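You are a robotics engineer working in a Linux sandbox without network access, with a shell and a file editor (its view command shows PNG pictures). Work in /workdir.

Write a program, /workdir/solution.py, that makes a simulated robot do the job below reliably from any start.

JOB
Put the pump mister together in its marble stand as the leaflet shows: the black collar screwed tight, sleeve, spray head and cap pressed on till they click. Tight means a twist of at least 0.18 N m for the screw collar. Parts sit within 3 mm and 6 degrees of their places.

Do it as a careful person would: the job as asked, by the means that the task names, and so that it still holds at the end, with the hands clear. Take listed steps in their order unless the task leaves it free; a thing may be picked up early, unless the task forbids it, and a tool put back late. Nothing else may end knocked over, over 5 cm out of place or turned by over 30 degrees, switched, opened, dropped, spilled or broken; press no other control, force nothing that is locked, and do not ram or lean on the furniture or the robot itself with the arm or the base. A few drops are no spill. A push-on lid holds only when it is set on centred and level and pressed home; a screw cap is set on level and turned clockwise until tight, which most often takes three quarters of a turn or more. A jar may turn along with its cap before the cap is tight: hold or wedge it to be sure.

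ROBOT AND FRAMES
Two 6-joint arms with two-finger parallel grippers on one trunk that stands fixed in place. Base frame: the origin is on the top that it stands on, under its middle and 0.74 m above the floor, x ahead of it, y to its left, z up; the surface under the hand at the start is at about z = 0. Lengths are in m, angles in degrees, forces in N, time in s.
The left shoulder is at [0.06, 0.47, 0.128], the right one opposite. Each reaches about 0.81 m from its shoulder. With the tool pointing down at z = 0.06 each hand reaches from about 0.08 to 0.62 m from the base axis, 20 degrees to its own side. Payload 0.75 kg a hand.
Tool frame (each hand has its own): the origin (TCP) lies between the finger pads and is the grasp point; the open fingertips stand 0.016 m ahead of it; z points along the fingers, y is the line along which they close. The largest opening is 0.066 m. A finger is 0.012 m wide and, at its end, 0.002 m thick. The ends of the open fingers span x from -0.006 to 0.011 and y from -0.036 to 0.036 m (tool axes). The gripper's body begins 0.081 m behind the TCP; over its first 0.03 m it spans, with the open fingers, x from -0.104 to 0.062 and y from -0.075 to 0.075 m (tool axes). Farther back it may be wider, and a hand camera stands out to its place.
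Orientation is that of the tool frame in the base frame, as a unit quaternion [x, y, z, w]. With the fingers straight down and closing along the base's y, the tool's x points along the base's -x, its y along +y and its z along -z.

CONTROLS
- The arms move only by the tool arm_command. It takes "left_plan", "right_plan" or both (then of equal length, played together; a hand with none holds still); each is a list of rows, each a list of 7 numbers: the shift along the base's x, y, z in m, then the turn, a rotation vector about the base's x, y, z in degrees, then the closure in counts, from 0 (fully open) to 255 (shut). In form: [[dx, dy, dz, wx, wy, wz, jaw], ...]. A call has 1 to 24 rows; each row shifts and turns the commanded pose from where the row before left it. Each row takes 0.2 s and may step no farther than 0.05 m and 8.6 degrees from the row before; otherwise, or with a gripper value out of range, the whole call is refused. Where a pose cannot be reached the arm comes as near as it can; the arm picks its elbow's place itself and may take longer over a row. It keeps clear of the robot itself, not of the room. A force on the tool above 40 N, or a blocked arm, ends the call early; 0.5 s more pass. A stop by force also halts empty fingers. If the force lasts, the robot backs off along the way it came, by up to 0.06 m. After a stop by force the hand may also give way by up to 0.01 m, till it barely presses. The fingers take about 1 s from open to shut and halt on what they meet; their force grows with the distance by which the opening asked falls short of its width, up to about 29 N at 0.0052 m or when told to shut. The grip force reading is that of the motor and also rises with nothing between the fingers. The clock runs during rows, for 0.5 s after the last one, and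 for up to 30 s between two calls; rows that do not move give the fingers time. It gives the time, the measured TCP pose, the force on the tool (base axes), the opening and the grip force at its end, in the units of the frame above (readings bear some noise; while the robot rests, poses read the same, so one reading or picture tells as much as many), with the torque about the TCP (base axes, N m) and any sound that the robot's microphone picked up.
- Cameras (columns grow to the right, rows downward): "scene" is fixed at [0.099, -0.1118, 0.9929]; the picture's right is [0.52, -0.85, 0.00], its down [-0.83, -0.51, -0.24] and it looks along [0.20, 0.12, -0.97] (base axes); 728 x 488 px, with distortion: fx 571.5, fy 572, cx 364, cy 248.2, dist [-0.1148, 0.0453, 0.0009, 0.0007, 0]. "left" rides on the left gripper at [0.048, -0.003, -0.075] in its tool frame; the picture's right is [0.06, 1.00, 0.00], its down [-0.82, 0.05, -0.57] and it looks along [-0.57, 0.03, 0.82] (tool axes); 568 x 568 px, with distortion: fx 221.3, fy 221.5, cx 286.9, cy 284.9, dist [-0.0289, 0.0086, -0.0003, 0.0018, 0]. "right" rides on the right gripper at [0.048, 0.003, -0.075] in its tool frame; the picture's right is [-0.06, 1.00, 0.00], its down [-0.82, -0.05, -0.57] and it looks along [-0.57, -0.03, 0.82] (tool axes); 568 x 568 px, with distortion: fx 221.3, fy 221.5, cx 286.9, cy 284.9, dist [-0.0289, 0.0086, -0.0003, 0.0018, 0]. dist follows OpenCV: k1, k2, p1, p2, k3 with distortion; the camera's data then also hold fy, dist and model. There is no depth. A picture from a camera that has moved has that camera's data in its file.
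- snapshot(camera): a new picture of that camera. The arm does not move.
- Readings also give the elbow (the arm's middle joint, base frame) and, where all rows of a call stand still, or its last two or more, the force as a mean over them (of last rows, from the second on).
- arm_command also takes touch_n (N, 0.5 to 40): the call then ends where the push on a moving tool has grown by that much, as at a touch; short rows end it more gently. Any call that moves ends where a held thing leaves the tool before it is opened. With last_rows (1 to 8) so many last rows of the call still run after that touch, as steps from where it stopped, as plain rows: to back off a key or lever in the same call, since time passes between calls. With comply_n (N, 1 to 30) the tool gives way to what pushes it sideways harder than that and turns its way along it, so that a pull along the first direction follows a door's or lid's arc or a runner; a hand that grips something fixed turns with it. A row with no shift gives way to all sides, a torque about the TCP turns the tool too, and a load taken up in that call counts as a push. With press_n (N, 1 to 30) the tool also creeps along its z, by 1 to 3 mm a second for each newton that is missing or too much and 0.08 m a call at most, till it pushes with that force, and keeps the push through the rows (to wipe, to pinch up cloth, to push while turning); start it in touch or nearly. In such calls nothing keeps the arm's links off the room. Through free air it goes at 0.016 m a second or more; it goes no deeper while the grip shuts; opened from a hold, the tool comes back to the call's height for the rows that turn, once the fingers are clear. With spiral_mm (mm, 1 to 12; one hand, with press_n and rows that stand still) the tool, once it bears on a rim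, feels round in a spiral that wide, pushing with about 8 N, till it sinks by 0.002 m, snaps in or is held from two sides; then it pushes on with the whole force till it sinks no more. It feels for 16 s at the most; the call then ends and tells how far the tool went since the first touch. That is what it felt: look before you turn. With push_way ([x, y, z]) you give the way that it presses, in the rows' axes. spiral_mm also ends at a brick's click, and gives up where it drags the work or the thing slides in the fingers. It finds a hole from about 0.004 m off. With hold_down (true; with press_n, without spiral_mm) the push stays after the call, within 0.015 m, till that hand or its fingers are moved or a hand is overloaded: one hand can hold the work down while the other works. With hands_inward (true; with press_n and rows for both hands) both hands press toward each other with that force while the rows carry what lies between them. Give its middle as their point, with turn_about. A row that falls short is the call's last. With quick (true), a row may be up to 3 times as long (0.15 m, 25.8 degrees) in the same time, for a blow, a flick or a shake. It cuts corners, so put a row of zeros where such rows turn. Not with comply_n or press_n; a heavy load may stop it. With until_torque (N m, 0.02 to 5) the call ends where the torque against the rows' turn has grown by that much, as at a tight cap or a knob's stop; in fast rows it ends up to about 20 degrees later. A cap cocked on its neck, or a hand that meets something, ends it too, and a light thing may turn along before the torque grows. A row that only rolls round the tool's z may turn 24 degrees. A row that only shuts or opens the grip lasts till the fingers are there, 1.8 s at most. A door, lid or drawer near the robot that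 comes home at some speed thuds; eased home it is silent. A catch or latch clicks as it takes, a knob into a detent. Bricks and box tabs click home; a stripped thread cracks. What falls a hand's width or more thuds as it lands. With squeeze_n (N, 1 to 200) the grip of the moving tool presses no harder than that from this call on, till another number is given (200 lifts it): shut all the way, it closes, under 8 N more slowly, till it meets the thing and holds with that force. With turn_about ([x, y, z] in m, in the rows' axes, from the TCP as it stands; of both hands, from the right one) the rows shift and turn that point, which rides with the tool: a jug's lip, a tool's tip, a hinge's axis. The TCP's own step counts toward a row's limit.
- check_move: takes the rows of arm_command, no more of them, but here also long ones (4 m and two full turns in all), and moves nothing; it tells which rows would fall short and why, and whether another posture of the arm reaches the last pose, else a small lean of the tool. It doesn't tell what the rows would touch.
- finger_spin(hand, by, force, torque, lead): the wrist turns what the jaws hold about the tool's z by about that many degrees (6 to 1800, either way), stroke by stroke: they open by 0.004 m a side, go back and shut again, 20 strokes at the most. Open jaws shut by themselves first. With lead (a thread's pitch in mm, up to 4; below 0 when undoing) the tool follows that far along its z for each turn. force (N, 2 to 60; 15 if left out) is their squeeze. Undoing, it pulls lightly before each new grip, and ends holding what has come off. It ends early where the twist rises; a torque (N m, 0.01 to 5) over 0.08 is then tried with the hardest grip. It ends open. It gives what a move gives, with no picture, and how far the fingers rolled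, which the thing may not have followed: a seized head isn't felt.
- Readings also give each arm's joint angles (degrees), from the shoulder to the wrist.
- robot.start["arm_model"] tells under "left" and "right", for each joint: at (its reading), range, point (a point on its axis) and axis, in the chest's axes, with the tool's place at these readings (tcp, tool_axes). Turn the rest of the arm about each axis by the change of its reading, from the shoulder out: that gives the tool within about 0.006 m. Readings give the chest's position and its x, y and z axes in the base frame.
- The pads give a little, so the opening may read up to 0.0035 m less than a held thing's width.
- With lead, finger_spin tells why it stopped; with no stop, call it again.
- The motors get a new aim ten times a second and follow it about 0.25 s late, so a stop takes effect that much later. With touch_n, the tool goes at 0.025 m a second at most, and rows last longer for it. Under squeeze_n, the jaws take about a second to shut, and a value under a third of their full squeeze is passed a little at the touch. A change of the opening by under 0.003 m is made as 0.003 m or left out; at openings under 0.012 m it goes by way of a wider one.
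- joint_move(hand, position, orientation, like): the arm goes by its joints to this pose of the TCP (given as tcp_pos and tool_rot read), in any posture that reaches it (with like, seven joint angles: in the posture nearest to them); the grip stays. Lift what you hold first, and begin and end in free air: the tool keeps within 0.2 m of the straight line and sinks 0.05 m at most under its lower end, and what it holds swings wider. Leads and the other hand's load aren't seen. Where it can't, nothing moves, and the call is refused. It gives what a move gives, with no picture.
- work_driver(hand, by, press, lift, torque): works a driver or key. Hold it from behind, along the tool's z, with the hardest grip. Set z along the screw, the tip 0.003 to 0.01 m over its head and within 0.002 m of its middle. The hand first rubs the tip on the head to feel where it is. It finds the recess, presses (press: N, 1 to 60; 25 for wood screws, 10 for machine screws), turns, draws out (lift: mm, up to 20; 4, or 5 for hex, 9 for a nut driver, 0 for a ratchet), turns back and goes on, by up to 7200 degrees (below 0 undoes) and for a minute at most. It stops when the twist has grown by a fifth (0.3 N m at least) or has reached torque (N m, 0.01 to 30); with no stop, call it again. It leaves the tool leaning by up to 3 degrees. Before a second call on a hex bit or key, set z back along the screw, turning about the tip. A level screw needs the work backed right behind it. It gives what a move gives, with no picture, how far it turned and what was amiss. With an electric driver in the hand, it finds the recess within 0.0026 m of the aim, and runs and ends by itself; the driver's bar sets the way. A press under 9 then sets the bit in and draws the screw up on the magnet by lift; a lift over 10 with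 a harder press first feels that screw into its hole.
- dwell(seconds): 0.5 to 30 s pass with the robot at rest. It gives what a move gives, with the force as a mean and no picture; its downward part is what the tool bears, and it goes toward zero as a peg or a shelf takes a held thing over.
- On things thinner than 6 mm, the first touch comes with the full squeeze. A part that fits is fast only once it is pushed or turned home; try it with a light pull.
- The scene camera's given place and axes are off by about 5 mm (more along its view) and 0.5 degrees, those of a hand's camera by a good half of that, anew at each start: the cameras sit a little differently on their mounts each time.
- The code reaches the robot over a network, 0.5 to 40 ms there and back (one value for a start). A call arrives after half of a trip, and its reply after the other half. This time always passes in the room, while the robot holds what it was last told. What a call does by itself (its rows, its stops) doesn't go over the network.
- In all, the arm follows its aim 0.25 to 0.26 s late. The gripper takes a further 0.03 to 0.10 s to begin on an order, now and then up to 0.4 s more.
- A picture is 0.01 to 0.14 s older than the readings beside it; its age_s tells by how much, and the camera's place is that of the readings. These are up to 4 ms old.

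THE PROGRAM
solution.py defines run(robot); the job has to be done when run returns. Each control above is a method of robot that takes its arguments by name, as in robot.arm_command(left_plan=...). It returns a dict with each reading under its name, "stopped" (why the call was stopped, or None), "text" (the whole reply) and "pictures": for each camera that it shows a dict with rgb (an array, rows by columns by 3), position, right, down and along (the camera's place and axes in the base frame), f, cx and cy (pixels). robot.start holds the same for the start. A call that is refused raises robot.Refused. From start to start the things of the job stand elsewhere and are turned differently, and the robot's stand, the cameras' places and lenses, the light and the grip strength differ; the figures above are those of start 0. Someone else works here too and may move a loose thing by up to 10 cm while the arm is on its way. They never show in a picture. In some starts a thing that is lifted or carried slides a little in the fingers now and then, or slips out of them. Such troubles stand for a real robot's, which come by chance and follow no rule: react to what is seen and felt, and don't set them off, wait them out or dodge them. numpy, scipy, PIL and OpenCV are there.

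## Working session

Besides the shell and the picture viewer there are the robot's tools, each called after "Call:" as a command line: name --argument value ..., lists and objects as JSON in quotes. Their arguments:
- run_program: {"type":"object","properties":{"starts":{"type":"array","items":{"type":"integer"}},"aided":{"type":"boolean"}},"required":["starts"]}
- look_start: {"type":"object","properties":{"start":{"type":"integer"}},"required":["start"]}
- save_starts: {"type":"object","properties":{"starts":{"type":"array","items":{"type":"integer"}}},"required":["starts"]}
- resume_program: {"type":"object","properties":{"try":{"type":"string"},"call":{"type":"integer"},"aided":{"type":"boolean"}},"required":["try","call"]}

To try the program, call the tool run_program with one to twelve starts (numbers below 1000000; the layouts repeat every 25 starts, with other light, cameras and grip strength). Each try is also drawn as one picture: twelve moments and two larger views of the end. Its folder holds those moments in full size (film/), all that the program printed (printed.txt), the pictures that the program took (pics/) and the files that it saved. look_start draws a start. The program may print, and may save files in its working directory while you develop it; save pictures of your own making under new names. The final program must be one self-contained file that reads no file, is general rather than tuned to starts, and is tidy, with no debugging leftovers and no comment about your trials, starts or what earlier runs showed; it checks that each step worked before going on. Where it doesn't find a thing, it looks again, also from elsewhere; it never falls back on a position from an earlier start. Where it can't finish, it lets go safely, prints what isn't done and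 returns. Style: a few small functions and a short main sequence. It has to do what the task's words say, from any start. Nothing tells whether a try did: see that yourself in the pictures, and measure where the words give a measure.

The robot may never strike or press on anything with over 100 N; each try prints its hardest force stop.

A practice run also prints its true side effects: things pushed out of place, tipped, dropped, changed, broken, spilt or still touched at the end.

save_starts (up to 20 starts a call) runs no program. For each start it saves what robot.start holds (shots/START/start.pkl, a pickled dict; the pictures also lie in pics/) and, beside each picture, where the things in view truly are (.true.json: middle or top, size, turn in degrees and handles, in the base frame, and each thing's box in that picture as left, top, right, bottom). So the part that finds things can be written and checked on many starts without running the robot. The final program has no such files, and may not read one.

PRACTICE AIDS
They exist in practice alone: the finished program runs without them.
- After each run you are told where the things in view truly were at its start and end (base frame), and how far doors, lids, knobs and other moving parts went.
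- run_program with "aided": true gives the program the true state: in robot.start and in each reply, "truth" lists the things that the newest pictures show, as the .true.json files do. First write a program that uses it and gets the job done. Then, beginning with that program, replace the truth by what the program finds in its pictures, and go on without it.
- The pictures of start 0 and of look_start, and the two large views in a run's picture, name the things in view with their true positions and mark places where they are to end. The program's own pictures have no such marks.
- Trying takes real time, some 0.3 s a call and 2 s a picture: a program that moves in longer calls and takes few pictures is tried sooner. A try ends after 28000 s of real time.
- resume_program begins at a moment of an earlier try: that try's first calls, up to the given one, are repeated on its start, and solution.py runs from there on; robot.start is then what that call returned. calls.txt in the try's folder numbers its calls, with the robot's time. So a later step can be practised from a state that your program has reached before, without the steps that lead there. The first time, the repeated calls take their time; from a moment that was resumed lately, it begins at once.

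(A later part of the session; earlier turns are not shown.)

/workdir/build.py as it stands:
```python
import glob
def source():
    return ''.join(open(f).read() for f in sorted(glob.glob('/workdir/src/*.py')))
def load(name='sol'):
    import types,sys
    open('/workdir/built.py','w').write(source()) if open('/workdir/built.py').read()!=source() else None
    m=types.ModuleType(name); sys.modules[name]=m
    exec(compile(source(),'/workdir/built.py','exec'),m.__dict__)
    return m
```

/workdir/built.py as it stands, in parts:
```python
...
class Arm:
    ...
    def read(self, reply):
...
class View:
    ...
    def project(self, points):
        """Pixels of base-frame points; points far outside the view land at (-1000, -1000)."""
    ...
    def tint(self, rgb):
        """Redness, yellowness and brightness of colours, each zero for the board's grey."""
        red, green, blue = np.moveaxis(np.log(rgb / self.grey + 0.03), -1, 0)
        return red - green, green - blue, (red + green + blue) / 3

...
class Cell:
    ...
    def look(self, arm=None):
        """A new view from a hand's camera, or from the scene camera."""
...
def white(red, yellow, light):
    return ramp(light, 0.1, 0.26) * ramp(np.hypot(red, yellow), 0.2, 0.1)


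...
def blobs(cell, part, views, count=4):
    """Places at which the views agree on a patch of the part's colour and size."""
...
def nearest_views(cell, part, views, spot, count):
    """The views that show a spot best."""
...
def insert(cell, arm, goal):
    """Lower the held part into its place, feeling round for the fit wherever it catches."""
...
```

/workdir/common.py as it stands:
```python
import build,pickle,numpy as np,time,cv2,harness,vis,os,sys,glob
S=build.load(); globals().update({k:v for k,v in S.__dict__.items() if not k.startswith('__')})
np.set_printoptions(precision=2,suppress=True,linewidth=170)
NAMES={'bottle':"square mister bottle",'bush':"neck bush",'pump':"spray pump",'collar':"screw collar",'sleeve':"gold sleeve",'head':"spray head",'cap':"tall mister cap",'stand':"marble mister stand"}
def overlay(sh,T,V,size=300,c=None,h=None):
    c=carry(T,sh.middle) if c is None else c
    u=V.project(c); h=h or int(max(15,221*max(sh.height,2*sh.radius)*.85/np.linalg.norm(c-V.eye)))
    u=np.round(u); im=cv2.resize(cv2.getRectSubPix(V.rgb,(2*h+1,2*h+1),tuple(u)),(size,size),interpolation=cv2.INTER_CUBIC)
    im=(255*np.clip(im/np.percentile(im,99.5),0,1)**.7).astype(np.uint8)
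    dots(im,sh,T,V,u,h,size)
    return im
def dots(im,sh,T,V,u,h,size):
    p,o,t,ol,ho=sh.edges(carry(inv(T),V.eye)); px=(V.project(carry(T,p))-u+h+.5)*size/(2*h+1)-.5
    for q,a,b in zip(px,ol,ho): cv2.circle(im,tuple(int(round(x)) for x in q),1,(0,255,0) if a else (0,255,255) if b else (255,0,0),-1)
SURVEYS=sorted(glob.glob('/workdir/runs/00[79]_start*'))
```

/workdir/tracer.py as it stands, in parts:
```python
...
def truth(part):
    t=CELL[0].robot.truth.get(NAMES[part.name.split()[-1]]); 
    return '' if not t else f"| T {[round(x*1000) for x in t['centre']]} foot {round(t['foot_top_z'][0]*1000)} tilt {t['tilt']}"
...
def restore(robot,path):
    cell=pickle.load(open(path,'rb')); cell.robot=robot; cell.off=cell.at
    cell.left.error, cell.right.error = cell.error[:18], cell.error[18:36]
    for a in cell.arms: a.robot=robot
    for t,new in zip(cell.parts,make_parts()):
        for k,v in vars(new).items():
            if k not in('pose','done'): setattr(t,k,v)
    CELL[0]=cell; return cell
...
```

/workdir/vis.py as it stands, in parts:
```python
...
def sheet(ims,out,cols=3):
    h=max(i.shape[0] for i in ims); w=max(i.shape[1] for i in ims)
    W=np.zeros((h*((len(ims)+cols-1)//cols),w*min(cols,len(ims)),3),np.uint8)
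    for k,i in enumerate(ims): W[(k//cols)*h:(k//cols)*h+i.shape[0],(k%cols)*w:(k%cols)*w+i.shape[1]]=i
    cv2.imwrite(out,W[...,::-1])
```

```bash
cd /workdir && for d in runs/028_*; do echo "#### $d"; cut -c1-230 $d/dev.txt; done
```

```text
#### runs/028_start0
36 seen False 0.16 anchor 0.00 [-0.5   0.76  9.44] | T [207, 105, 56] foot 12 tilt 0
36 found, tour 1 stand [339.98 -60.29] 0.1
     bottle [207. 105.  56.] 0 | T [207, 105, 56] foot 12 tilt 0
     neck bush [460. 159.  20.] 0 | T [460, 159, 20] foot 12 tilt 0
     pump [425.  65.  71.] 0 | T [425, 65, 70] foot 18 tilt 0
     collar [ 215. -269.   27.] 0 | T [215, -268, 27] foot 12 tilt 0
     sleeve [439. -12.  30.] 0 | T [439, -11, 30] foot 12 tilt 0
     spray head [223. -29.  20.] 0 | T [223, -28, 20] foot 12 tilt 0
     cap [ 341. -180.   40.] 0 | T [342, -179, 41] foot 12 tilt 0
36 == advance bottle clock 28.6
    plan left pitch 20 goal
45 grasp share 0.66 moved [ 0.12 -1.48  0.01] hold err [-0.28 -0.    0.03] gap 42.9 grip 28.9
50 measured 0.56 anchor 0.57 [ 1.05 -0.21  0.25] d [0.28 0.87 0.29] [ 0.81 -0.63 -0.65] bottle off [-0.08  1.23 32.31] lean [-0.57 -1.19] F 2.4 gap 42.9 | T [340, -58, 101] foot 57 tilt 1
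60 lowered bottle off [-0.39 -1.37  0.22] lean [-0.15  0.69] F 8.5 gap 42.9 steps 10 free max 3.9
64 seen True 0.69 anchor 0.72 [-0.4  -0.05  0.7 ] | T [340, -60, 69] foot 25 tilt 0
64 == advance neck bush clock 69.4
    plan left pitch 20 goal
75 grasp share 0.88 moved [ 0.95 -0.71  0.01] hold err [-0.42 -0.   -0.03] gap 21.4 grip 29.0
81 measured 0.59 anchor 0.58 [ 0.53  0.55 -0.26] d [-0.2   0.5   0.28] [ 0.55  0.28 -0.04] neck bush off [ 0.28  0.94 13.94] lean [ 0.55 -1.01] F 2.0 gap 21.4 | T [340, -58, 125] foot 117 tilt 1
86 lowered neck bush off [ 0.36 -0.82  1.53] lean [-0.34  0.66] F 9.8 gap 21.4 steps 5 free max 4.3
90 seen True 0.86 anchor 0.58 [-0.24  0.01 -0.74] | T [340, -60, 111] foot 103 tilt 0
90 == advance pump clock 109.6
    plan left pitch 30 goal
101 grasp share 0.83 moved [ 0.31 -0.53  0.02] hold err [-0.46  0.   -0.92] gap 4.5 grip 29.1
106 TROUBLE the pump does not sit in the hand as it should | last fit 0.40 choose 0.52
Looking again, because the pump does not sit in the hand as it should.
119 lowered pump off [-104.06   77.52  -26.43] lean [-0.06  0.71] F 8.6 gap 4.8 steps 5 free max 3.5
122 set down [235.92  17.23  64.  ]
172 seen False 0.01 anchor 0.74 [-0.01  0.    3.78] | T [255, -33, 19] foot 0 tilt 84
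172 found, tour 2 stand [ 340.83 -126.49] -0.4
     pump None None | T [255, -33, 19] foot 0 tilt 84
     collar [ 216. -268.   27.] 0 | T [215, -268, 27] foot 12 tilt 0
     sleeve [440. -11.  30.] 0 | T [439, -11, 30] foot 12 tilt 0
     spray head [223. -28.  20.] 0 | T [223, -28, 20] foot 12 tilt 0
     cap [ 342. -179.   40.] 0 | T [342, -179, 41] foot 12 tilt 0
172 == advance pump clock 230.5
172 TROUBLE the pump is not to be seen | last fit 0.15 choose 0.00
Looking again, because the pump is not to be seen.
222 seen False 0.08 anchor 0.74 [-0.05 -0.04 -4.07] | T [255, -33, 19] foot 0 tilt 84
222 found, tour 3 stand [296.18 -60.31] 0.5
     pump None None | T [255, -33, 19] foot 0 tilt 84
     collar [ 215. -269.   27.] 0 | T [215, -268, 27] foot 12 tilt 0
     sleeve [439. -11.  30.] 0 | T [439, -11, 30] foot 12 tilt 0
     spray head [223. -28.  20.] 0 | T [223, -28, 20] foot 12 tilt 0
     cap [ 342. -179.   40.] 0 | T [342, -179, 41] foot 12 tilt 0
222 == advance pump clock 314.7
222 TROUBLE the pump is not to be seen | last fit 0.10 choose 0.24
Looking again, because the pump is not to be seen.
272 seen False 0.22 anchor 0.74 [-0.07 -0.05  4.91] | T [255, -33, 19] foot 0 tilt 84
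272 found, tour 4 stand [370.81 -59.83] -0.1
     pump None None | T [255, -33, 19] foot 0 tilt 84
     collar [ 215. -268.   27.] 0 | T [215, -268, 27] foot 12 tilt 0
     sleeve [440. -11.  30.] 0 | T [439, -11, 30] foot 12 tilt 0
     spray head [223. -28.  20.] 0 | T [223, -28, 20] foot 12 tilt 0
     cap [ 342. -179.   40.] 0 | T [342, -179, 41] foot 12 tilt 0
272 == advance pump clock 396.9
272 TROUBLE the pump is not to be seen | last fit 0.45 choose 0.46
Looking again, because the pump is not to be seen.
322 seen False 0.12 anchor 0.74 [-0.05 -0.07  8.04] | T [255, -33, 19] foot 0 tilt 84
322 found, tour 5 stand [370.17 -60.12] 0.0
     pump None None | T [255, -33, 19] foot 0 tilt 84
     collar [ 215. -269.   27.] 0 | T [215, -268, 27] foot 12 tilt 0
     sleeve [440. -11.  30.] 0 | T [439, -11, 30] foot 12 tilt 0
     spray head [223. -28.  20.] 0 | T [223, -28, 20] foot 12 tilt 0
     cap [ 342. -179.   41.] 0 | T [342, -179, 41] foot 12 tilt 0
322 == advance pump clock 479.3
322 TROUBLE the pump is not to be seen | last fit 0.14 choose 0.20
Looking again, because the pump is not to be seen.
372 seen False 0.17 anchor 0.74 [ 0.01 -0.01  9.28] | T [255, -33, 19] foot 0 tilt 84
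372 found, tour 6 stand [370.46 -60.12] 0.1
     pump None None | T [255, -33, 19] foot 0 tilt 84
     collar [ 215. -269.   27.] 0 | T [215, -268, 27] foot 12 tilt 0
     sleeve [440. -11.  30.] 0 | T [439, -11, 30] foot 12 tilt 0
     spray head [223. -28.  20.] 0 | T [223, -28, 20] foot 12 tilt 0
     cap [ 342. -179.   41.] 0 | T [342, -179, 41] foot 12 tilt 0
372 == advance pump clock 563.8
372 TROUBLE the pump is not to be seen | last fit 0.14 choose 0.14
Looking again, because the pump is not to be seen.
422 seen False 0.24 anchor 0.74 [-0.14  0.05  5.19] | T [255, -33, 19] foot 0 tilt 84
422 found, tour 7 stand [387.28 -59.86] -0.0
     pump None None | T [255, -33, 19] foot 0 tilt 84
     collar [ 215. -268.   27.] 0 | T [215, -268, 27] foot 12 tilt 0
     sleeve [439. -11.  30.] 0 | T [439, -11, 30] foot 12 tilt 0
     spray head [223. -28.  20.] 0 | T [223, -28, 20] foot 12 tilt 0
     cap [ 342. -179.   41.] 0 | T [342, -179, 41] foot 12 tilt 0
422 == advance pump clock 649.7
422 TROUBLE the pump is not to be seen | last fit 0.12 choose 0.12
Looking again, because the pump is not to be seen.
472 seen False 0.06 anchor 0.74 [-0.01 -0.   -2.  ] | T [255, -33, 19] foot 0 tilt 84
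472 found, tour 8 stand [296.08 -60.49] 0.2
     pump None None | T [255, -33, 19] foot 0 tilt 84
     collar [ 215. -269.   28.] 0 | T [215, -268, 27] foot 12 tilt 0
     sleeve [439. -12.  30.] 0 | T [439, -11, 30] foot 12 tilt 0
     spray head [223. -29.  20.] 0 | T [223, -28, 20] foot 12 tilt 0
     cap [ 342. -180.   41.] 0 | T [342, -179, 41] foot 12 tilt 0
472 == advance pump clock 736.5
472 TROUBLE the pump is not to be seen | last fit 0.11 choose 0.13
Looking again, because the pump is not to be seen.
Not done: pump, collar, sleeve, spray head, cap
calls 475 real 644
#### runs/028_start1
36 seen False 0.18 anchor 0.00 [-0.69 -0.17  0.16] | T [214, 62, 56] foot 12 tilt 0
36 found, tour 1 stand [342.49 -56.57] 0.3
     bottle [216.  65.  56.] 0 | T [214, 62, 56] foot 12 tilt 0
     neck bush [484. 111.  20.] 0 | T [482, 107, 20] foot 12 tilt 0
     pump [427.  69.  70.] 0 | T [425, 65, 70] foot 18 tilt 0
     collar [ 231. -247.   27.] 0 | T [228, -250, 27] foot 12 tilt 0
     sleeve [ 450. -104.   30.] 0 | T [448, -108, 30] foot 12 tilt 0
     spray head [218. -26.  20.] 0 | T [215, -29, 20] foot 12 tilt 0
     cap [472. -33.  40.] 0 | T [470, -36, 41] foot 12 tilt 0
36 == advance bottle clock 29.0
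    plan right pitch 10 goal
45 grasp share 0.67 moved [ 0.58  0.45 -0.04] hold err [-1.59  0.   -2.58] gap 42.9 grip 32.6
53 measured 0.56 anchor 0.53 [0.02 0.71 0.71] d [-1.63  0.86  0.99] [ 0.31 -0.25 -0.12] bottle off [-2.31 -0.06 29.57] lean [-0.1  -0.07] F -1.1 gap 42.9 | T [339, -61, 97] foot 53 tilt 1
57 lowered bottle off [ 0.23  2.26 22.33] lean [-0.34 -0.39] F 8.3 gap 42.9 steps 4 free max -0.7
58 SPIRAL 3 bottle off [-1.61  1.18  1.51] lean [-0.34 -0.58] F -0.9 gap 42.9  it sank and bears again, or is held from two sides; the com [[-0.0016, -0.0011, -0.0207]]
60 lowered bottle off [-1.31  1.63  1.5 ] lean [-0.56 -0.65] F 9.7 gap 42.9 steps 2 free max 0
64 seen True 0.71 anchor 0.68 [-0.24  0.18  1.  ] | T [340, -60, 69] foot 25 tilt 0
64 == advance neck bush clock 112.3
    plan left pitch 30 stopover [237.37  23.42  12.  ] up 1
76 TROUBLE the fingers did not close on the neck bush | last fit 0.82 choose 0.71
Looking again, because the fingers did not close on the neck bush.
129 seen False 0.06 anchor 0.68 [ 0.13 -0.1   4.93] | T [402, 128, 20] foot 12 tilt 0
129 found, tour 2 stand [374.63 -50.63] 0.8
     neck bush [405. 132.  20.] 0 | T [402, 128, 20] foot 12 tilt 0
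     pump [429.  69.  70.] 0 | T [425, 65, 70] foot 18 tilt 0
     collar [ 232. -246.   27.] 0 | T [228, -250, 27] foot 12 tilt 0
     sleeve [ 452. -103.   30.] 0 | T [448, -108, 30] foot 12 tilt 0
     spray head [218. -25.  20.] 0 | T [215, -29, 20] foot 12 tilt 0
     cap [473. -32.  40.] 0 | T [470, -36, 41] foot 12 tilt 0
129 == advance neck bush clock 182.5
    plan left pitch 20 goal
140 grasp share 0.92 moved [-0.14  0.11  0.01] hold err [-1.08 -0.   -1.7 ] gap 21.1 grip 33.4
145 TROUBLE the bottle is not in its place | last fit 0.11 choose 0.87
Looking again, because the bottle is not in its place.
152 lowered neck bush off [-116.22   53.4   -91.28] lean [0.06 0.04] F 9.9 gap 21.1 steps 3 free max 0
155 set down [258.37   2.81  20.  ]
205 found, tour 3 stand [362.7  -55.72] 0.2
     neck bush [258.   4.  20.] 0 | T [256, 0, 20] foot 12 tilt 0
     pump [429.  69.  70.] 0 | T [425, 65, 70] foot 18 tilt 0
     collar [ 232. -246.   27.] 0 | T [228, -250, 27] foot 12 tilt 0
     sleeve [ 452. -104.   30.] 0 | T [448, -108, 30] foot 12 tilt 0
     spray head [218. -26.  20.] 0 | T [215, -29, 20] foot 12 tilt 0
     cap [473. -32.  40.] 0 | T [470, -36, 41] foot 12 tilt 0
205 == advance neck bush clock 299.8
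    plan right pitch 0 goal
217 grasp share 0.86 moved [ 0.36 -0.05  0.01] hold err [-1.69  0.   -2.29] gap 21.1 grip 32.6
228 TROUBLE the bottle is not in its place | last fit 0.28 choose 0.87
Looking again, because the bottle is not in its place.
240 lowered neck bush off [-105.38   59.7   -91.27] lean [-0.24 -0.29] F 9.2 gap 21.1 steps 8 free max 1.3
243 set down [257.17   4.07  20.  ]
293 found, tour 4 stand [379.62 -43.67] 2.7
     neck bush [256.   4.  20.] 0 | T [253, 0, 20] foot 12 tilt 0
     pump [429.  69.  71.] 0 | T [425, 65, 70] foot 18 tilt 0
     collar [ 232. -247.   28.] 0 | T [228, -250, 27] foot 12 tilt 0
     sleeve [ 452. -104.   30.] 0 | T [448, -108, 30] foot 12 tilt 0
     spray head [218. -26.  20.] 0 | T [215, -29, 20] foot 12 tilt 0
     cap [474. -32.  41.] 0 | T [470, -36, 41] foot 12 tilt 0
293 == advance neck bush clock 423.2
    plan right pitch 0 goal
303 grasp share 0.85 moved [-0.33  0.04  0.01] hold err [-1.27 -0.   -3.73] gap 21.1 grip 33.0
307 TROUBLE the bottle is not in its place | last fit 0.17 choose 0.87
Looking again, because the bottle is not in its place.
320 lowered neck bush off [-121.96   48.14  -91.18] lean [ 0.01 -0.27] F 10.3 gap 21.1 steps 6 free max 2.5
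323 set down [257.54   4.41  20.  ]
373 found, tour 5 stand [376.86 -55.45] 0.2
     neck bush [256.   4.  20.] 0 | T [252, 1, 20] foot 12 tilt 0
     pump [429.  69.  71.] 0 | T [425, 65, 70] foot 18 tilt 0
     collar [ 232. -246.   28.] 0 | T [228, -250, 27] foot 12 tilt 0
     sleeve [ 452. -103.   30.] 0 | T [448, -108, 30] foot 12 tilt 0
     spray head [218. -26.  20.] 0 | T [215, -29, 20] foot 12 tilt 0
     cap [474. -32.  41.] 0 | T [470, -36, 41] foot 12 tilt 0
373 == advance neck bush clock 538.5
    plan right pitch 0 goal
380 TROUBLE the fingers met something on their way to the neck bush | last fit 0.85 choose 0.87
Looking again, because the fingers met something on their way to the neck bush.
432 found, tour 6 stand [375.91 -55.49] 0.4
     neck bush [256.   4.  20.] 0 | T [253, 1, 20] foot 12 tilt 0
     pump [429.  69.  71.] 0 | T [425, 65, 70] foot 18 tilt 0
     collar [ 232. -246.   28.] 0 | T [228, -250, 27] foot 12 tilt 0
     sleeve [ 452. -103.   31.] 0 | T [448, -108, 30] foot 12 tilt 0
     spray head [218. -26.  20.] 0 | T [215, -29, 20] foot 12 tilt 0
     cap [474. -32.  41.] 0 | T [470, -36, 41] foot 12 tilt 0
432 == advance neck bush clock 628.0
    plan right pitch 0 goal
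441 grasp share 0.86 moved [-0.28  0.52  0.01] hold err [-0.65  0.   -1.65] gap 21.1 grip 32.8
446 TROUBLE the bottle is not in its place | last fit 0.18 choose 0.87
Looking again, because the bottle is not in its place.
454 lowered neck bush off [-117.46   59.69  -91.18] lean [0.16 0.12] F 11.9 gap 21.1 steps 4 free max 2.9
457 set down [258.45   4.3   20.  ]
507 found, tour 7 stand [377.18 -55.38] 0.6
     neck bush [257.   5.  20.] 0 | T [254, 1, 20] foot 12 tilt 0
     pump [428.  69.  70.] 0 | T [425, 65, 70] foot 18 tilt 0
     collar [ 232. -246.   28.] 0 | T [228, -250, 27] foot 12 tilt 0
     sleeve [ 452. -103.   30.] 0 | T [448, -108, 30] foot 12 tilt 0
     spray head [218. -25.  20.] 0 | T [215, -29, 20] foot 12 tilt 0
     cap [474. -32.  41.] 0 | T [470, -36, 41] foot 12 tilt 0
507 == advance neck bush clock 740.3
    plan right pitch 0 goal
519 grasp share 0.85 moved [-0.03 -0.07  0.01] hold err [-1.96 -0.   -3.52] gap 20.8 grip 32.6
527 TROUBLE the bottle is not in its place | last fit 0.22 choose 0.87
Looking again, because the bottle is not in its place.
534 lowered neck bush off [-119.65   59.66  -91.32] lean [-0.04  0.33] F 12.8 gap 21.1 steps 3 free max 0
537 set down [257.62   4.43  20.  ]
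587 found, tour 8 stand [359.57 -55.73] 0.1
     neck bush [256.   4.  20.] 0 | T [253, 1, 20] foot 12 tilt 0
     pump [429.  69.  71.] 0 | T [425, 65, 70] foot 18 tilt 0
     collar [ 232. -246.   28.] 0 | T [228, -250, 27] foot 12 tilt 0
     sleeve [ 452. -104.   31.] 0 | T [448, -108, 30] foot 12 tilt 0
     spray head [218. -26.  20.] 0 | T [215, -29, 20] foot 12 tilt 0
     cap [474. -32.  41.] 0 | T [470, -36, 41] foot 12 tilt 0
587 == advance neck bush clock 856.9
    plan right pitch 0 goal
597 grasp share 0.85 moved [-0.01  0.7   0.01] hold err [-1.56 -0.   -1.9 ] gap 21.1 grip 33.0
609 measured 0.81 anchor 0.33 [ 0.6  -0.81 -0.14] d [-0.66 -0.67 -0.24] [ 0.38 -0.31 -0.  ] neck bush off [ 0.19 -0.05 15.42] lean [-0.47 -0.66] F 2.1 gap 21.1 | T [355, -60, 126] foot 118 tilt 1
613 lowered neck bush off [ 0.3  -0.19  9.18] lean [-0.35 -0.35] F 11.7 gap 21.1 steps 4 free max 1.6
614 SPIRAL 3 neck bush off [0.2  0.17 8.91] lean [-0.72 -1.3 ] F 13.8 gap 21.1 None [[-0.0001, 0.0001, -0.0001]]
620 measured 0.80 anchor 0.33 [ 0.34 -0.5  -0.1 ] d [-0.31  0.15  0.06] [-0.35  0.31 -0.01] neck bush off [-1.03 -0.09 18.22] lean [0.66 0.69] F -0.2 gap 21.1 | T [354, -60, 129] foot 120 tilt 3
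623 lowered neck bush off [0.36 0.34 8.95] lean [0.07 0.04] F 10.0 gap 21.1 steps 3 free max 0
624 SPIRAL 5 neck bush off [-1.14 -6.25  9.12] lean [-0.65 -0.89] F 16.6 gap 21.1 None [[-0.0018, -0.0069, 0.0]]
630 measured 0.78 anchor 0.31 [-0.17 -1.   -0.56] d [-0.5  -0.91 -0.26] [-0.81  0.7   0.02] neck bush off [-1.7  -1.24 18.18] lean [1.03 1.1 ] F 0.3 gap 21.1 | T [354, -61, 129] foot 120 tilt 4
633 lowered neck bush off [ 0.75 -0.07  8.42] lean [0.11 0.05] F 8.6 gap 21.1 steps 3 free max 0
634 SPIRAL 7 neck bush off [-2.55  6.67  8.73] lean [-0.91 -0.76] F 10.6 gap 21.1 None [[-0.0036, 0.0064, 0.0002]]
636 TROUBLE the neck bush does not go into its place | last fit 0.70 choose 0.78
Looking again, because the neck bush does not go into its place.
647 lowered neck bush off [-100.7    60.87  -91.25] lean [-0.2  -0.37] F 9.7 gap 21.1 steps 4 free max 0.3
650 set down [258.88   5.24  20.  ]
Not done: neck bush, pump, collar, sleeve, spray head, cap
calls 653 real 791
#### runs/028_start11
36 seen False 0.17 anchor 0.00 [-0.4   0.58  8.55] | T [234, 156, 56] foot 12 tilt 0
36 found, tour 1 stand [337.64 -58.49] 0.0
     bottle [232. 158.  56.] 0 | T [234, 156, 56] foot 12 tilt 0
     neck bush [ 477. -154.   20.] 0 | T [479, -155, 20] foot 12 tilt 0
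     pump [423.  66.  71.] 0 | T [425, 65, 70] foot 18 tilt 0
     collar [ 326. -333.   14.] 90 | T [329, -334, 14] foot -4 tilt 90
     sleeve [453. -78.  30.] 0 | T [455, -80, 30] foot 12 tilt 0
     spray head [162. -55.   8.] 180 | T [164, -57, 8] foot 0 tilt 180
     cap [ 387. -201.   40.] 0 | T [390, -202, 41] foot 12 tilt 0
36 == advance bottle clock 28.9
    plan left pitch 20 goal
45 grasp share 0.64 moved [ 0.83 -1.36  0.06] hold err [-1.19  0.   -1.16] gap 42.9 grip 32.9
51 measured 0.68 anchor 0.57 [ 0.03  0.25 -0.41] d [-0.34  1.71  1.56] [0.41 0.08 0.2 ] bottle off [-0.25  2.38 33.52] lean [ 0.31 -0.56] F 2.5 gap 42.9 | T [340, -58, 101] foot 58 tilt 0
55 lowered bottle off [-0.5  -0.41 20.05] lean [0.27 0.26] F 8.6 gap 42.9 steps 4 free max 1.9
56 SPIRAL 3 bottle off [ 0.58 -1.8  -0.03] lean [-0.43  1.6 ] F 9.8 gap 42.9 None [[0.0004, -0.0001, -0.0003]]
60 seen True 0.69 anchor 0.74 [ 0.13 -0.32  0.84] | T [341, -60, 69] foot 25 tilt 0
60 == advance neck bush clock 70.2
    plan right pitch -20 stopover [232.82   1.69  12.  ] up 1
72 grasp share 0.96 moved [ 0.15 -0.49 -0.  ] hold err [ 1.05 -0.   -2.26] gap 21.0 grip 33.1
82 lowered neck bush off [-104.42   61.32  -90.84] lean [-0.13 -0.3 ] F 10.6 gap 21.0 steps 5 free max 1.6
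85 set down [232.72   1.84  20.  ]
85 == advance neck bush clock 168.3
    plan right pitch 0 goal
95 grasp share 0.84 moved [1.08 0.92 0.01] hold err [-2.16  0.   -3.35] gap 21.0 grip 33.2
101 measured 0.82 anchor 0.69 [0.07 0.11 0.08] d [ 1.14 -0.36  0.38] [ 0.06 -0.02  0.01] neck bush off [-0.53 -0.74 16.87] lean [0.37 0.39] F -3.1 gap 21.0 | T [340, -61, 128] foot 119 tilt 1
106 lowered neck bush off [0.49 0.77 4.22] lean [-0.06 -0.24] F 10.0 gap 21.0 steps 5 free max 3.2
110 seen True 0.88 anchor 0.73 [-0.15 -0.19  1.18] | T [340, -60, 111] foot 103 tilt 0
110 == advance pump clock 201.0
    plan right pitch 37 goal
120 grasp share 0.76 moved [-0.7  -1.25  0.  ] hold err [-1.01  0.   -1.34] gap 4.7 grip 32.9
126 TROUBLE the pump does not sit in the hand as it should | last fit 0.53 choose 0.55
Looking again, because the pump does not sit in the hand as it should.
139 lowered pump off [-103.41   64.32  -26.1 ] lean [-0.51 -0.95] F 12.2 gap 4.7 steps 6 free max 3.8
142 set down [234.33   5.83  64.  ]
192 seen False 0.21 anchor 0.71 [-0.26 -0.17 -3.05] | T [286, 35, 19] foot 1 tilt 84
192 found, tour 2 stand [377.71 -57.2 ] 0.6
     pump None None | T [286, 35, 19] foot 1 tilt 84
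     collar [ 327. -333.   14.] 90 | T [329, -334, 14] foot -4 tilt 90
     sleeve [453. -78.  30.] 0 | T [455, -80, 30] foot 12 tilt 0
     spray head [161. -55.   8.] 180 | T [164, -57, 8] foot 0 tilt 180
     cap [ 295. -178.   40.] 0 | T [297, -180, 41] foot 12 tilt 0
192 == advance pump clock 286.7
192 TROUBLE the pump is not to be seen | last fit 0.21 choose 0.78
Looking again, because the pump is not to be seen.
242 seen False 0.11 anchor 0.71 [-0.08 -0.02 -4.84] | T [286, 35, 19] foot 1 tilt 84
242 found, tour 3 stand [364.26 -58.3 ] 0.2
     pump None None | T [286, 35, 19] foot 1 tilt 84
     collar [ 326. -333.   14.] 90 | T [329, -334, 14] foot -4 tilt 90
     sleeve [453. -79.  30.] 0 | T [455, -80, 30] foot 12 tilt 0
     spray head [162. -55.   8.] 180 | T [164, -57, 8] foot 0 tilt 180
     cap [ 294. -178.   40.] 0 | T [297, -180, 41] foot 12 tilt 0
242 == advance pump clock 372.8
242 TROUBLE the pump is not to be seen | last fit 0.11 choose 0.20
Looking again, because the pump is not to be seen.
292 seen False 0.22 anchor 0.71 [ 0.12  0.16 -2.04] | T [286, 35, 19] foot 1 tilt 84
292 found, tour 4 stand [377.59 -57.18] 0.4
     pump None None | T [286, 35, 19] foot 1 tilt 84
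     collar [ 327. -333.   14.] 90 | T [329, -334, 14] foot -4 tilt 90
     sleeve [453. -78.  30.] 0 | T [455, -80, 30] foot 12 tilt 0
     spray head [161. -55.   8.] 180 | T [164, -57, 8] foot 0 tilt 180
     cap [ 294. -178.   40.] 0 | T [297, -180, 41] foot 12 tilt 0
292 == advance pump clock 454.7
292 TROUBLE the pump is not to be seen | last fit 0.23 choose 0.42
Looking again, because the pump is not to be seen.
342 seen False 0.24 anchor 0.71 [-0.17 -0.1  -0.96] | T [286, 35, 19] foot 1 tilt 84
342 found, tour 5 stand [377.63 -57.46] 0.3
     pump None None | T [286, 35, 19] foot 1 tilt 84
     collar [ 326. -333.   14.] 90 | T [329, -334, 14] foot -4 tilt 90
     sleeve [453. -78.  30.] 0 | T [455, -80, 30] foot 12 tilt 0
     spray head [161. -55.   8.] 180 | T [164, -57, 8] foot 0 tilt 180
     cap [ 294. -178.   40.] 0 | T [297, -180, 41] foot 12 tilt 0
342 == advance pump clock 538.8
342 TROUBLE the pump is not to be seen | last fit 0.05 choose 0.08
Looking again, because the pump is not to be seen.
392 seen False 0.08 anchor 0.71 [0.12 0.09 3.48] | T [286, 35, 19] foot 1 tilt 84
392 found, tour 6 stand [364.08 -58.14] 0.2
     pump None None | T [286, 35, 19] foot 1 tilt 84
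     collar [ 326. -333.   15.] 90 | T [329, -334, 14] foot -4 tilt 90
     sleeve [453. -79.  30.] 0 | T [455, -80, 30] foot 12 tilt 0
     spray head [162. -55.   8.] 180 | T [164, -57, 8] foot 0 tilt 180
     cap [ 295. -178.   40.] 0 | T [297, -180, 41] foot 12 tilt 0
392 == advance pump clock 622.8
392 TROUBLE the pump is not to be seen | last fit 0.13 choose 0.12
Looking again, because the pump is not to be seen.
442 seen False 0.18 anchor 0.71 [-0.12 -0.   -6.91] | T [286, 35, 19] foot 1 tilt 84
442 found, tour 7 stand [375.51 -47.2 ] 2.9
     pump None None | T [286, 35, 19] foot 1 tilt 84
     collar [ 326. -333.   15.] 90 | T [329, -334, 14] foot -4 tilt 90
     sleeve [453. -78.  30.] 0 | T [455, -80, 30] foot 12 tilt 0
     spray head [161. -55.   8.] 180 | T [164, -57, 8] foot 0 tilt 180
     cap [ 294. -178.   40.] 0 | T [297, -180, 41] foot 12 tilt 0
442 == advance pump clock 707.9
442 TROUBLE the pump is not to be seen | last fit 0.10 choose 0.10
Looking again, because the pump is not to be seen.
492 seen False 0.11 anchor 0.71 [ 0.02  0.05 -1.95] | T [286, 35, 19] foot 1 tilt 84
492 found, tour 8 stand [364.12 -58.08] 0.3
     pump [ 227. -453.  105.] 82 | T [286, 35, 19] foot 1 tilt 84
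     collar [ 326. -333.   15.] 90 | T [329, -334, 14] foot -4 tilt 90
     sleeve [453. -79.  30.] 0 | T [455, -80, 30] foot 12 tilt 0
     spray head [162. -55.   8.] 180 | T [164, -57, 8] foot 0 tilt 180
     cap [ 294. -178.   40.] 0 | T [297, -180, 41] foot 12 tilt 0
492 == advance pump clock 792.9
    plan right pitch 37 goal
495 TROUBLE the pump is no longer where it was | last fit 0.05 choose 0.63
Looking again, because the pump is no longer where it was.
Not done: pump, collar, sleeve, spray head, cap
calls 500 real 694
#### runs/028_start3
36 seen False 0.14 anchor 0.00 [-0.07  0.11  5.29] | T [150, 66, 22] foot 0 tilt 90
36 found, tour 1 stand [339.57 -61.83] 0.1
     bottle [149.  64.  22.] 90 | T [150, 66, 22] foot 0 tilt 90
     neck bush [466.  47.  20.] 0 | T [466, 49, 20] foot 12 tilt 0
     pump [425.  63.  71.] 0 | T [425, 65, 70] foot 18 tilt 0
     collar [ 164. -229.   14.] 90 | T [165, -227, 15] foot -5 tilt 90
     sleeve [ 358. -164.   30.] 0 | T [359, -162, 30] foot 12 tilt 0
     spray head [ 268. -220.   20.] 0 | T [269, -218, 20] foot 12 tilt 0
     cap [ 445. -182.   40.] 0 | T [445, -180, 41] foot 12 tilt 0
36 == advance bottle clock 28.8
    plan right pitch -90 stopover [265.07  49.03  33.9 ] up 0
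47 grasp share 0.66 moved [ 0.23 -0.43  0.04] hold err [-1.16 -0.   -3.57] gap 42.8 grip 32.5
59 lowered bottle off [-74.44 112.55   8.94] lean [-40.16 -40.86] F 14.2 gap 42.8 steps 5 free max 2.6
62 set down [234.27  18.86  33.9 ]
62 == advance bottle clock 107.5
    plan right pitch -60 goal
72 grasp share 0.70 moved [ 1.56 -0.15 -0.06] hold err [-1.45  0.   -0.24] gap 42.8 grip 33.5
79 measured 0.68 anchor 0.65 [ 0.98 -1.33  0.41] d [0.97 1.03 2.06] [ 0.09  0.15 -0.06] bottle off [ 0.68  0.32 33.77] lean [0.38 0.21] F 1.9 gap 42.8 | T [340, -60, 101] foot 57 tilt 0
92 lowered bottle off [0.92 0.69 1.14] lean [-0.3 -0. ] F 10.8 gap 42.8 steps 13 free max 4.4
96 seen True 0.83 anchor 0.72 [ 0.06 -0.09  2.94] | T [340, -60, 69] foot 25 tilt 0
96 == advance neck bush clock 155.2
    plan right pitch 37 goal
106 grasp share 0.83 moved [ 0.04  0.87 -0.02] hold err [ 0.35  0.   -0.17] gap 21.0 grip 32.9
113 measured 0.71 anchor 0.60 [0.15 0.21 0.61] d [ 0.63 -0.6   0.89] [-0.63  0.41 -0.01] neck bush off [ 0.09 -0.96 17.81] lean [0.55 1.02] F 1.6 gap 21.0 | T [341, -61, 128] foot 120 tilt 1
119 lowered neck bush off [0.93 1.89 4.9 ] lean [-0.49 -0.9 ] F 11.8 gap 21.0 steps 6 free max 4.0
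120 SPIRAL 3 neck bush off [-2.5   1.15  4.55] lean [-1.07 -1.21] F 10.4 gap 21.0 None [[-0.0038, -0.0005, -0.0005]]
127 measured 0.72 anchor 0.57 [ 0.13 -0.18 -0.25] d [-0.24 -0.89 -3.15] [-1.05  0.7  -0.06] neck bush off [-0.07 -1.59 13.74] lean [0.77 1.22] F 2.5 gap 21.0 | T [340, -61, 124] foot 116 tilt 0
132 lowered neck bush off [0.62 1.26 1.49] lean [-0.23 -0.26] F 9.1 gap 21.0 steps 5 free max 3.7
136 seen True 0.94 anchor 0.65 [0.13 0.05 0.37] | T [341, -59, 111] foot 103 tilt 0
136 == advance pump clock 228.7
    plan right pitch 37 goal
146 grasp share 0.82 moved [-0.73 -0.33  0.01] hold err [-0.58  0.   -1.08] gap 4.8 grip 32.8
152 TROUBLE the pump does not sit in the hand as it should | last fit 0.44 choose 0.46
Looking again, because the pump does not sit in the hand as it should.
163 lowered pump off [-104.26   62.15  -25.77] lean [-0.14 -0.61] F 9.2 gap 4.8 steps 5 free max 3.4
166 set down [235.31   0.22  64.  ]
216 seen False 0.20 anchor 0.74 [0.03 0.24 7.98] | T [218, -51, 19] foot 0 tilt 84
216 found, tour 2 stand [374.17 -61.58] 0.1
     pump None None | T [218, -51, 19] foot 0 tilt 84
     collar [ 164. -229.   14.] 90 | T [165, -227, 15] foot -5 tilt 90
     sleeve [ 358. -164.   30.] 0 | T [359, -162, 30] foot 12 tilt 0
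     spray head [ 268. -220.   20.] 0 | T [269, -218, 20] foot 12 tilt 0
     cap [ 444. -182.   40.] 0 | T [445, -180, 41] foot 12 tilt 0
216 == advance pump clock 312.5
216 TROUBLE the pump is not to be seen | last fit 0.07 choose 0.14
Looking again, because the pump is not to be seen.
266 seen False 0.17 anchor 0.74 [-0.19 -0.09  0.12] | T [218, -51, 19] foot 0 tilt 84
266 found, tour 3 stand [373.11 -61.63] 0.1
     pump None None | T [218, -51, 19] foot 0 tilt 84
     collar [ 164. -230.   15.] 90 | T [165, -227, 15] foot -5 tilt 90
     sleeve [ 358. -164.   30.] 0 | T [359, -162, 30] foot 12 tilt 0
     spray head [ 268. -220.   20.] 0 | T [269, -218, 20] foot 12 tilt 0
     cap [ 444. -181.   40.] 0 | T [445, -180, 41] foot 12 tilt 0
266 == advance pump clock 394.0
266 TROUBLE the pump is not to be seen | last fit 0.11 choose 0.12
Looking again, because the pump is not to be seen.
316 seen False 0.18 anchor 0.74 [-0.06 -0.04  2.6 ] | T [218, -51, 19] foot 0 tilt 84
316 found, tour 4 stand [380.18 -61.4 ] 0.1
     pump [ 248. -495.  110.] 96 | T [218, -51, 19] foot 0 tilt 84
     collar [ 164. -229.   15.] 90 | T [165, -227, 15] foot -5 tilt 90
     sleeve [ 358. -164.   30.] 0 | T [359, -162, 30] foot 12 tilt 0
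     spray head [ 268. -220.   20.] 0 | T [269, -218, 20] foot 12 tilt 0
     cap [ 444. -181.   40.] 0 | T [445, -180, 41] foot 12 tilt 0
316 == advance pump clock 476.5
    plan right pitch 60 goal
319 TROUBLE the pump is no longer where it was | last fit 0.00 choose 0.50
Looking again, because the pump is no longer where it was.
371 seen False 0.18 anchor 0.74 [-0.14 -0.05 -0.3 ] | T [218, -51, 19] foot 0 tilt 84
371 found, tour 5 stand [370.   -61.52] 0.0
     pump None None | T [218, -51, 19] foot 0 tilt 84
     collar [ 165. -229.   15.] 90 | T [165, -227, 15] foot -5 tilt 90
     sleeve [ 358. -164.   30.] 0 | T [359, -162, 30] foot 12 tilt 0
     spray head [ 268. -220.   20.] 0 | T [269, -218, 20] foot 12 tilt 0
     cap [ 444. -181.   40.] 0 | T [445, -180, 41] foot 12 tilt 0
371 == advance pump clock 570.5
371 TROUBLE the pump is not to be seen | last fit 0.21 choose 0.30
Looking again, because the pump is not to be seen.
421 seen False 0.21 anchor 0.74 [ 0.02  0.03 -3.39] | T [218, -51, 19] foot 0 tilt 84
421 found, tour 6 stand [376.34 -61.53] 0.1
     pump None None | T [218, -51, 19] foot 0 tilt 84
     collar [ 164. -229.   15.] 90 | T [165, -227, 15] foot -5 tilt 90
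     sleeve [ 358. -163.   30.] 0 | T [359, -162, 30] foot 12 tilt 0
     spray head [ 268. -220.   20.] 0 | T [269, -218, 20] foot 12 tilt 0
     cap [ 444. -181.   40.] 0 | T [445, -180, 41] foot 12 tilt 0
421 == advance pump clock 655.4
421 TROUBLE the pump is not to be seen | last fit 0.14 choose 0.30
Looking again, because the pump is not to be seen.
471 seen False 0.18 anchor 0.74 [-0.12 -0.1   7.03] | T [218, -51, 19] foot 0 tilt 84
471 found, tour 7 stand [375.42 -61.43] -2.6
     pump None None | T [218, -51, 19] foot 0 tilt 84
     collar [ 164. -230.   15.] 90 | T [165, -227, 15] foot -5 tilt 90
     sleeve [ 358. -164.   30.] 0 | T [359, -162, 30] foot 12 tilt 0
     spray head [ 268. -220.   20.] 0 | T [269, -218, 20] foot 12 tilt 0
     cap [ 444. -182.   40.] 0 | T [445, -180, 41] foot 12 tilt 0
471 == advance pump clock 739.5
471 TROUBLE the pump is not to be seen | last fit 0.21 choose 0.22
Looking again, because the pump is not to be seen.
521 seen False 0.20 anchor 0.74 [-0.08 -0.04  0.39] | T [218, -51, 19] foot 0 tilt 84
521 found, tour 8 stand [373.43 -61.34] 0.0
     pump None None | T [218, -51, 19] foot 0 tilt 84
     collar [ 164. -229.   15.] 90 | T [165, -227, 15] foot -5 tilt 90
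     sleeve [ 358. -163.   30.] 0 | T [359, -162, 30] foot 12 tilt 0
     spray head [ 268. -219.   20.] 0 | T [269, -218, 20] foot 12 tilt 0
     cap [ 444. -181.   40.] 0 | T [445, -180, 41] foot 12 tilt 0
521 == advance pump clock 823.8
521 TROUBLE the pump is not to be seen | last fit 0.08 choose 0.08
Looking again, because the pump is not to be seen.
Not done: pump, collar, sleeve, spray head, cap
calls 524 real 726
```

```bash
cd /workdir && cat > last.py <<'E'
from common import *
run=glob.glob(f'runs/{sys.argv[1]}')[0]; log=pickle.load(open(run+'/log.pkl','rb')); side=sys.argv[2]; prev=None
for i,(n,kw,r) in list(enumerate(log))[int(sys.argv[3]):int(sys.argv[4]) if len(sys.argv)>4 else None]:
    if side+'_tcp_pos' in r and (side+'_plan' in kw or n!='arm_command'):
        rows=np.array(kw.get(side+'_plan',[[0]*7])); p=np.array(r[side+'_tcp_pos'])*1000; q=np.array(r[side+'_joint angles'])[[0,1,3,5]]
        if prev is None: prev=p,q
        with np.printoptions(precision=1): print(i,n[:4],len(rows),rows[:,:3].sum(0)*1000,'->',p-prev[0],'z',round(p[2]),'dq',q-prev[1],r[side+'_ft_force'],(r['stopped'] or '')[:60])
        prev=p,q
    else: print(i,n,kw.get('camera',''))
E
python3 last.py 028_start1 right 39 58; python3 last.py 028_start1 right 375 381; python3 - <<'E'
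import sys; sys.path.insert(0,'/workdir')
import cv2,glob,numpy as np
fs=sorted(glob.glob('/workdir/runs/028_start0/v106*')+glob.glob('/workdir/runs/028_start11/v126*')+glob.glob('/workdir/runs/028_start3/v152*'))
print(fs); cv2.imwrite('/workdir/v/a.png',np.hstack([cv2.imread(f) for f in fs]))
E
```

```text
39 snapshot right
40 arm_ 6 [  0.5  -3.2 -30.4] -> [0. 0. 0.] z 90 dq [0. 0. 0. 0.] [0.1, 2.7, 2.6] 
41 arm_ 5 [ -1.8   0.4 -10. ] -> [  0.4   0.  -10.4] z 80 dq [ 0.   0.3  1.4 -1.8] [0.5, 0.7, 2.5] 
42 arm_ 4 [-1.   0.2 -7.1] -> [-1.3  1.1 -7.3] z 72 dq [ 0.1  0.5  0.7 -1.2] [0.1, 0.4, 2.8] 
43 arm_ 3 [-0.4 -0.4 -3.5] -> [-0.5 -0.8 -4.3] z 68 dq [ 0.   0.   0.7 -0.6] [1.0, 2.3, 3.6] 
44 arm_ 2 [ 0.2  0.  -2. ] -> [-0.9 -0.8 -5. ] z 63 dq [ 0.1  0.   1.  -1. ] [1.1, 2.5, 1.3] 
45 arm_ 3 [0. 0. 0.] -> [ 0.1  0.  -0.5] z 63 dq [ 0.  -0.1  0.1 -0.2] [0.8, 0.7, 1.9] 
46 arm_ 8 [ 1.6  1.3 62.3] -> [-0.1 -0.2 44.1] z 107 dq [ 0.1 -1.3 -6.1  7.9] [1.4, 1.0, -5.0] 
47 arm_ 10 [ 124.5 -126.    15.2] -> [ 125.4 -123.    23.1] z 130 dq [-20.4 -13.1  17.6  -3.6] [7.7, 8.5, 0.2] 
48 arm_ 5 [ -0.3   0.7 -25.8] -> [ -0.2   0.5 -11.5] z 118 dq [ 0.2  0.5  1.4 -2. ] [0.8, 0.2, 2.3] 
49 arm_ 3 [ 0.  -0.4 -5.3] -> [-0.2 -1.  -6.2] z 112 dq [ 0.   0.3  0.8 -0.7] [-1.1, -2.2, 1.3] 
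50 arm_ 2 [ 0.2  0.4 -2.2] -> [-0.2  0.  -2. ] z 110 dq [0.  0.1 0.  0. ] [-0.6, 0.2, 1.6] 
51 arm_ 2 [ 0.3  0.4 -2. ] -> [-0.3  0.  -1.4] z 109 dq [ 0.1  0.1  0.3 -0.3] [1.0, 0.7, 1.0] 
52 arm_ 2 [ 1.6 -0.3 -0.9] -> [ 0.3  0.  -4.3] z 104 dq [0.  0.5 0.  0. ] [-3.2, -4.7, -1.1] 
53 snapshot right
54 arm_ 2 [ 1.7  0.1 -3.5] -> [ 0.2  0.  -3.8] z 101 dq [ 0.   0.4 -0.1 -0.1] [-4.8, -5.4, -0.7] 
55 arm_ 3 [ 1.6  0.2 -3.5] -> [ 1.4  0.8 -1.7] z 99 dq [-0.1  0.3  0.  -0.5] [-2.0, -2.5, 1.2] 
56 arm_ 3 [ 0.5 -0.4 -3.5] -> [ 1.2  0.6 -1.1] z 98 dq [-0.1  0.1  0.  -0.4] [-1.1, 0.4, 4.9] 
57 arm_ 3 [-0.4 -0.9 -3.5] -> [-0.6  0.7 -0.7] z 97 dq [ 0.1  0.   0.2 -0.3] [-0.2, 1.2, 8.3] 
375 arm_ 17 [  85.7  346.3 -139.6] -> [0. 0. 0.] z 84 dq [0. 0. 0. 0.] [-2.8, -9.7, -0.7] 
376 snapshot right
377 arm_ 6 [ -2.5  -1.5 -30. ] -> [ -3.9   1.8 -27.1] z 57 dq [ 0.5  1.   3.6 -5. ] [0.6, 1.2, 2.9] 
378 arm_ 4 [  2.3  -0.5 -10. ] -> [ 0.4  0.7 -9.7] z 48 dq [ 0.   0.6  0.8 -1.5] [1.0, 1.6, 3.0] 
379 arm_ 3 [ 1.  -0.5 -6.7] -> [-0.9 -0.5 -4.8] z 43 dq [ 0.   0.1  0.7 -0.9] [-0.1, 2.8, 6.9] 
380 arm_ 3 [ 1.7 -0.1 -4.3] -> [ 0.   0.4 -0.3] z 42 dq [ 0.1  0.   0.1 -0.2] [-0.9, 0.6, 10.9] 
['/workdir/runs/028_start0/v106_t.png', '/workdir/runs/028_start11/v126_t.png', '/workdir/runs/028_start3/v152_t.png']
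```

View /workdir/v/a.png

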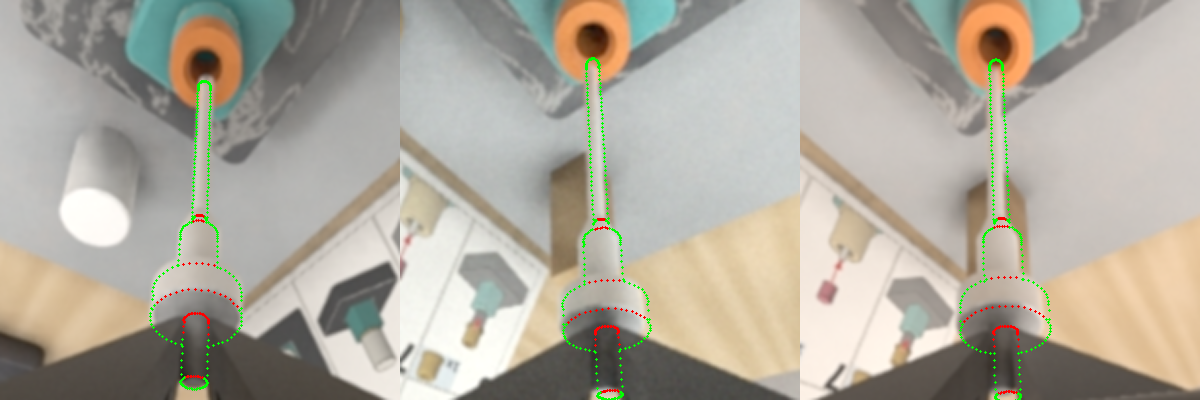

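```bash
cd /workdir && cat > off.py <<'E'
from common import *
import tracer
class Fake:
    Refused=Exception
    def snapshot(s,camera): return s.reply
LOGS={}
def log_of(run):
    if run not in LOGS: LOGS.clear(); LOGS[run]=pickle.load(open(f'/workdir/runs/{run}/log.pkl','rb'))
    return LOGS[run]
def at(run,ck):
    r=Fake(); r.log=[0]; cell=tracer.restore(r,f'/workdir/runs/{run}/ck_{ck}.pkl'); r.truth={}; return cell
def views_of(cell,run,a,b,off=0):
    out=[]; log=log_of(run)
    for n,kw,r in log[:b-off+1]:
        for t in r.get('truth') or []: cell.robot.truth[t['name']]=t
    for n,kw,r in log[a-off:b-off+1]:
        if 'left_tcp_pos' in r:
            for arm in cell.arms: arm.read(r)
        if n=='snapshot' and kw['camera']!='scene':
            cell.robot.reply=r; out.append(cell.look(getattr(cell,kw['camera'])))
    return out
def true(cell,part): return cell.robot.truth[NAMES[part.name.split()[-1]]]
E
cat > t14.py <<'E'
from off import *
ims=[]
for run,ck,a in (('028_start0',90,124),('028_start3',136,168),('028_start11',110,144)):
    cell=at(run,ck); vs=views_of(cell,run,a,a+48); p=cell.pump; p.pose=None; t=true(cell,p); print(t['centre'],t['yaw'],len(vs))
    spot=np.array(t['centre'])
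    print('blobs',[(s/MM).round() for s in blobs(cell,p,vs,8)])
    near=nearest_views(cell,p,vs,spot,4)
    for v in near:
        u=v.project(spot); im=cv2.getRectSubPix(v.rgb,(200,200),tuple(u)); w=cv2.getRectSubPix(white(*v.tint(v.rgb)).astype(np.float32),(200,200),tuple(u))
        ims+=[im.astype(np.uint8),np.dstack([w*255]*3).astype(np.uint8)]
vis.sheet(ims,'v/a.png',8)
E
python3 t14.py
```

```text
[0.255, -0.033, 0.019] 28.0 22
blobs [array([218., 116.,  19.]), array([254., -35.,  24.]), array([ 305., -336.,  151.]), array([ 340., -177.,   74.]), array([ 251., -486.,  105.]), array([479., -19., 131.]), array([ 492., -141.,   52.]), array([ 239., -482.,   96.])]
[0.218, -0.051, 0.019] 150.0 22
blobs [array([209., -70.,  24.]), array([218., 111.,  20.]), array([ 441., -178.,   74.]), array([ 251., -494.,  114.]), array([ 310., -340.,  142.]), array([480., -16., 131.]), array([ 322., -249.,  158.]), array([ 488., -111.,   83.])]
[0.286, 0.035, 0.019] 122.0 22
blobs [array([290.,  43.,  25.]), array([218., 119.,  20.]), array([ 292., -177.,   66.]), array([ 269., -500.,  162.]), array([ 492., -142.,   51.]), array([ 304., -355.,  141.]), array([478., -17., 130.]), array([ 474., -223.,  158.])]
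```

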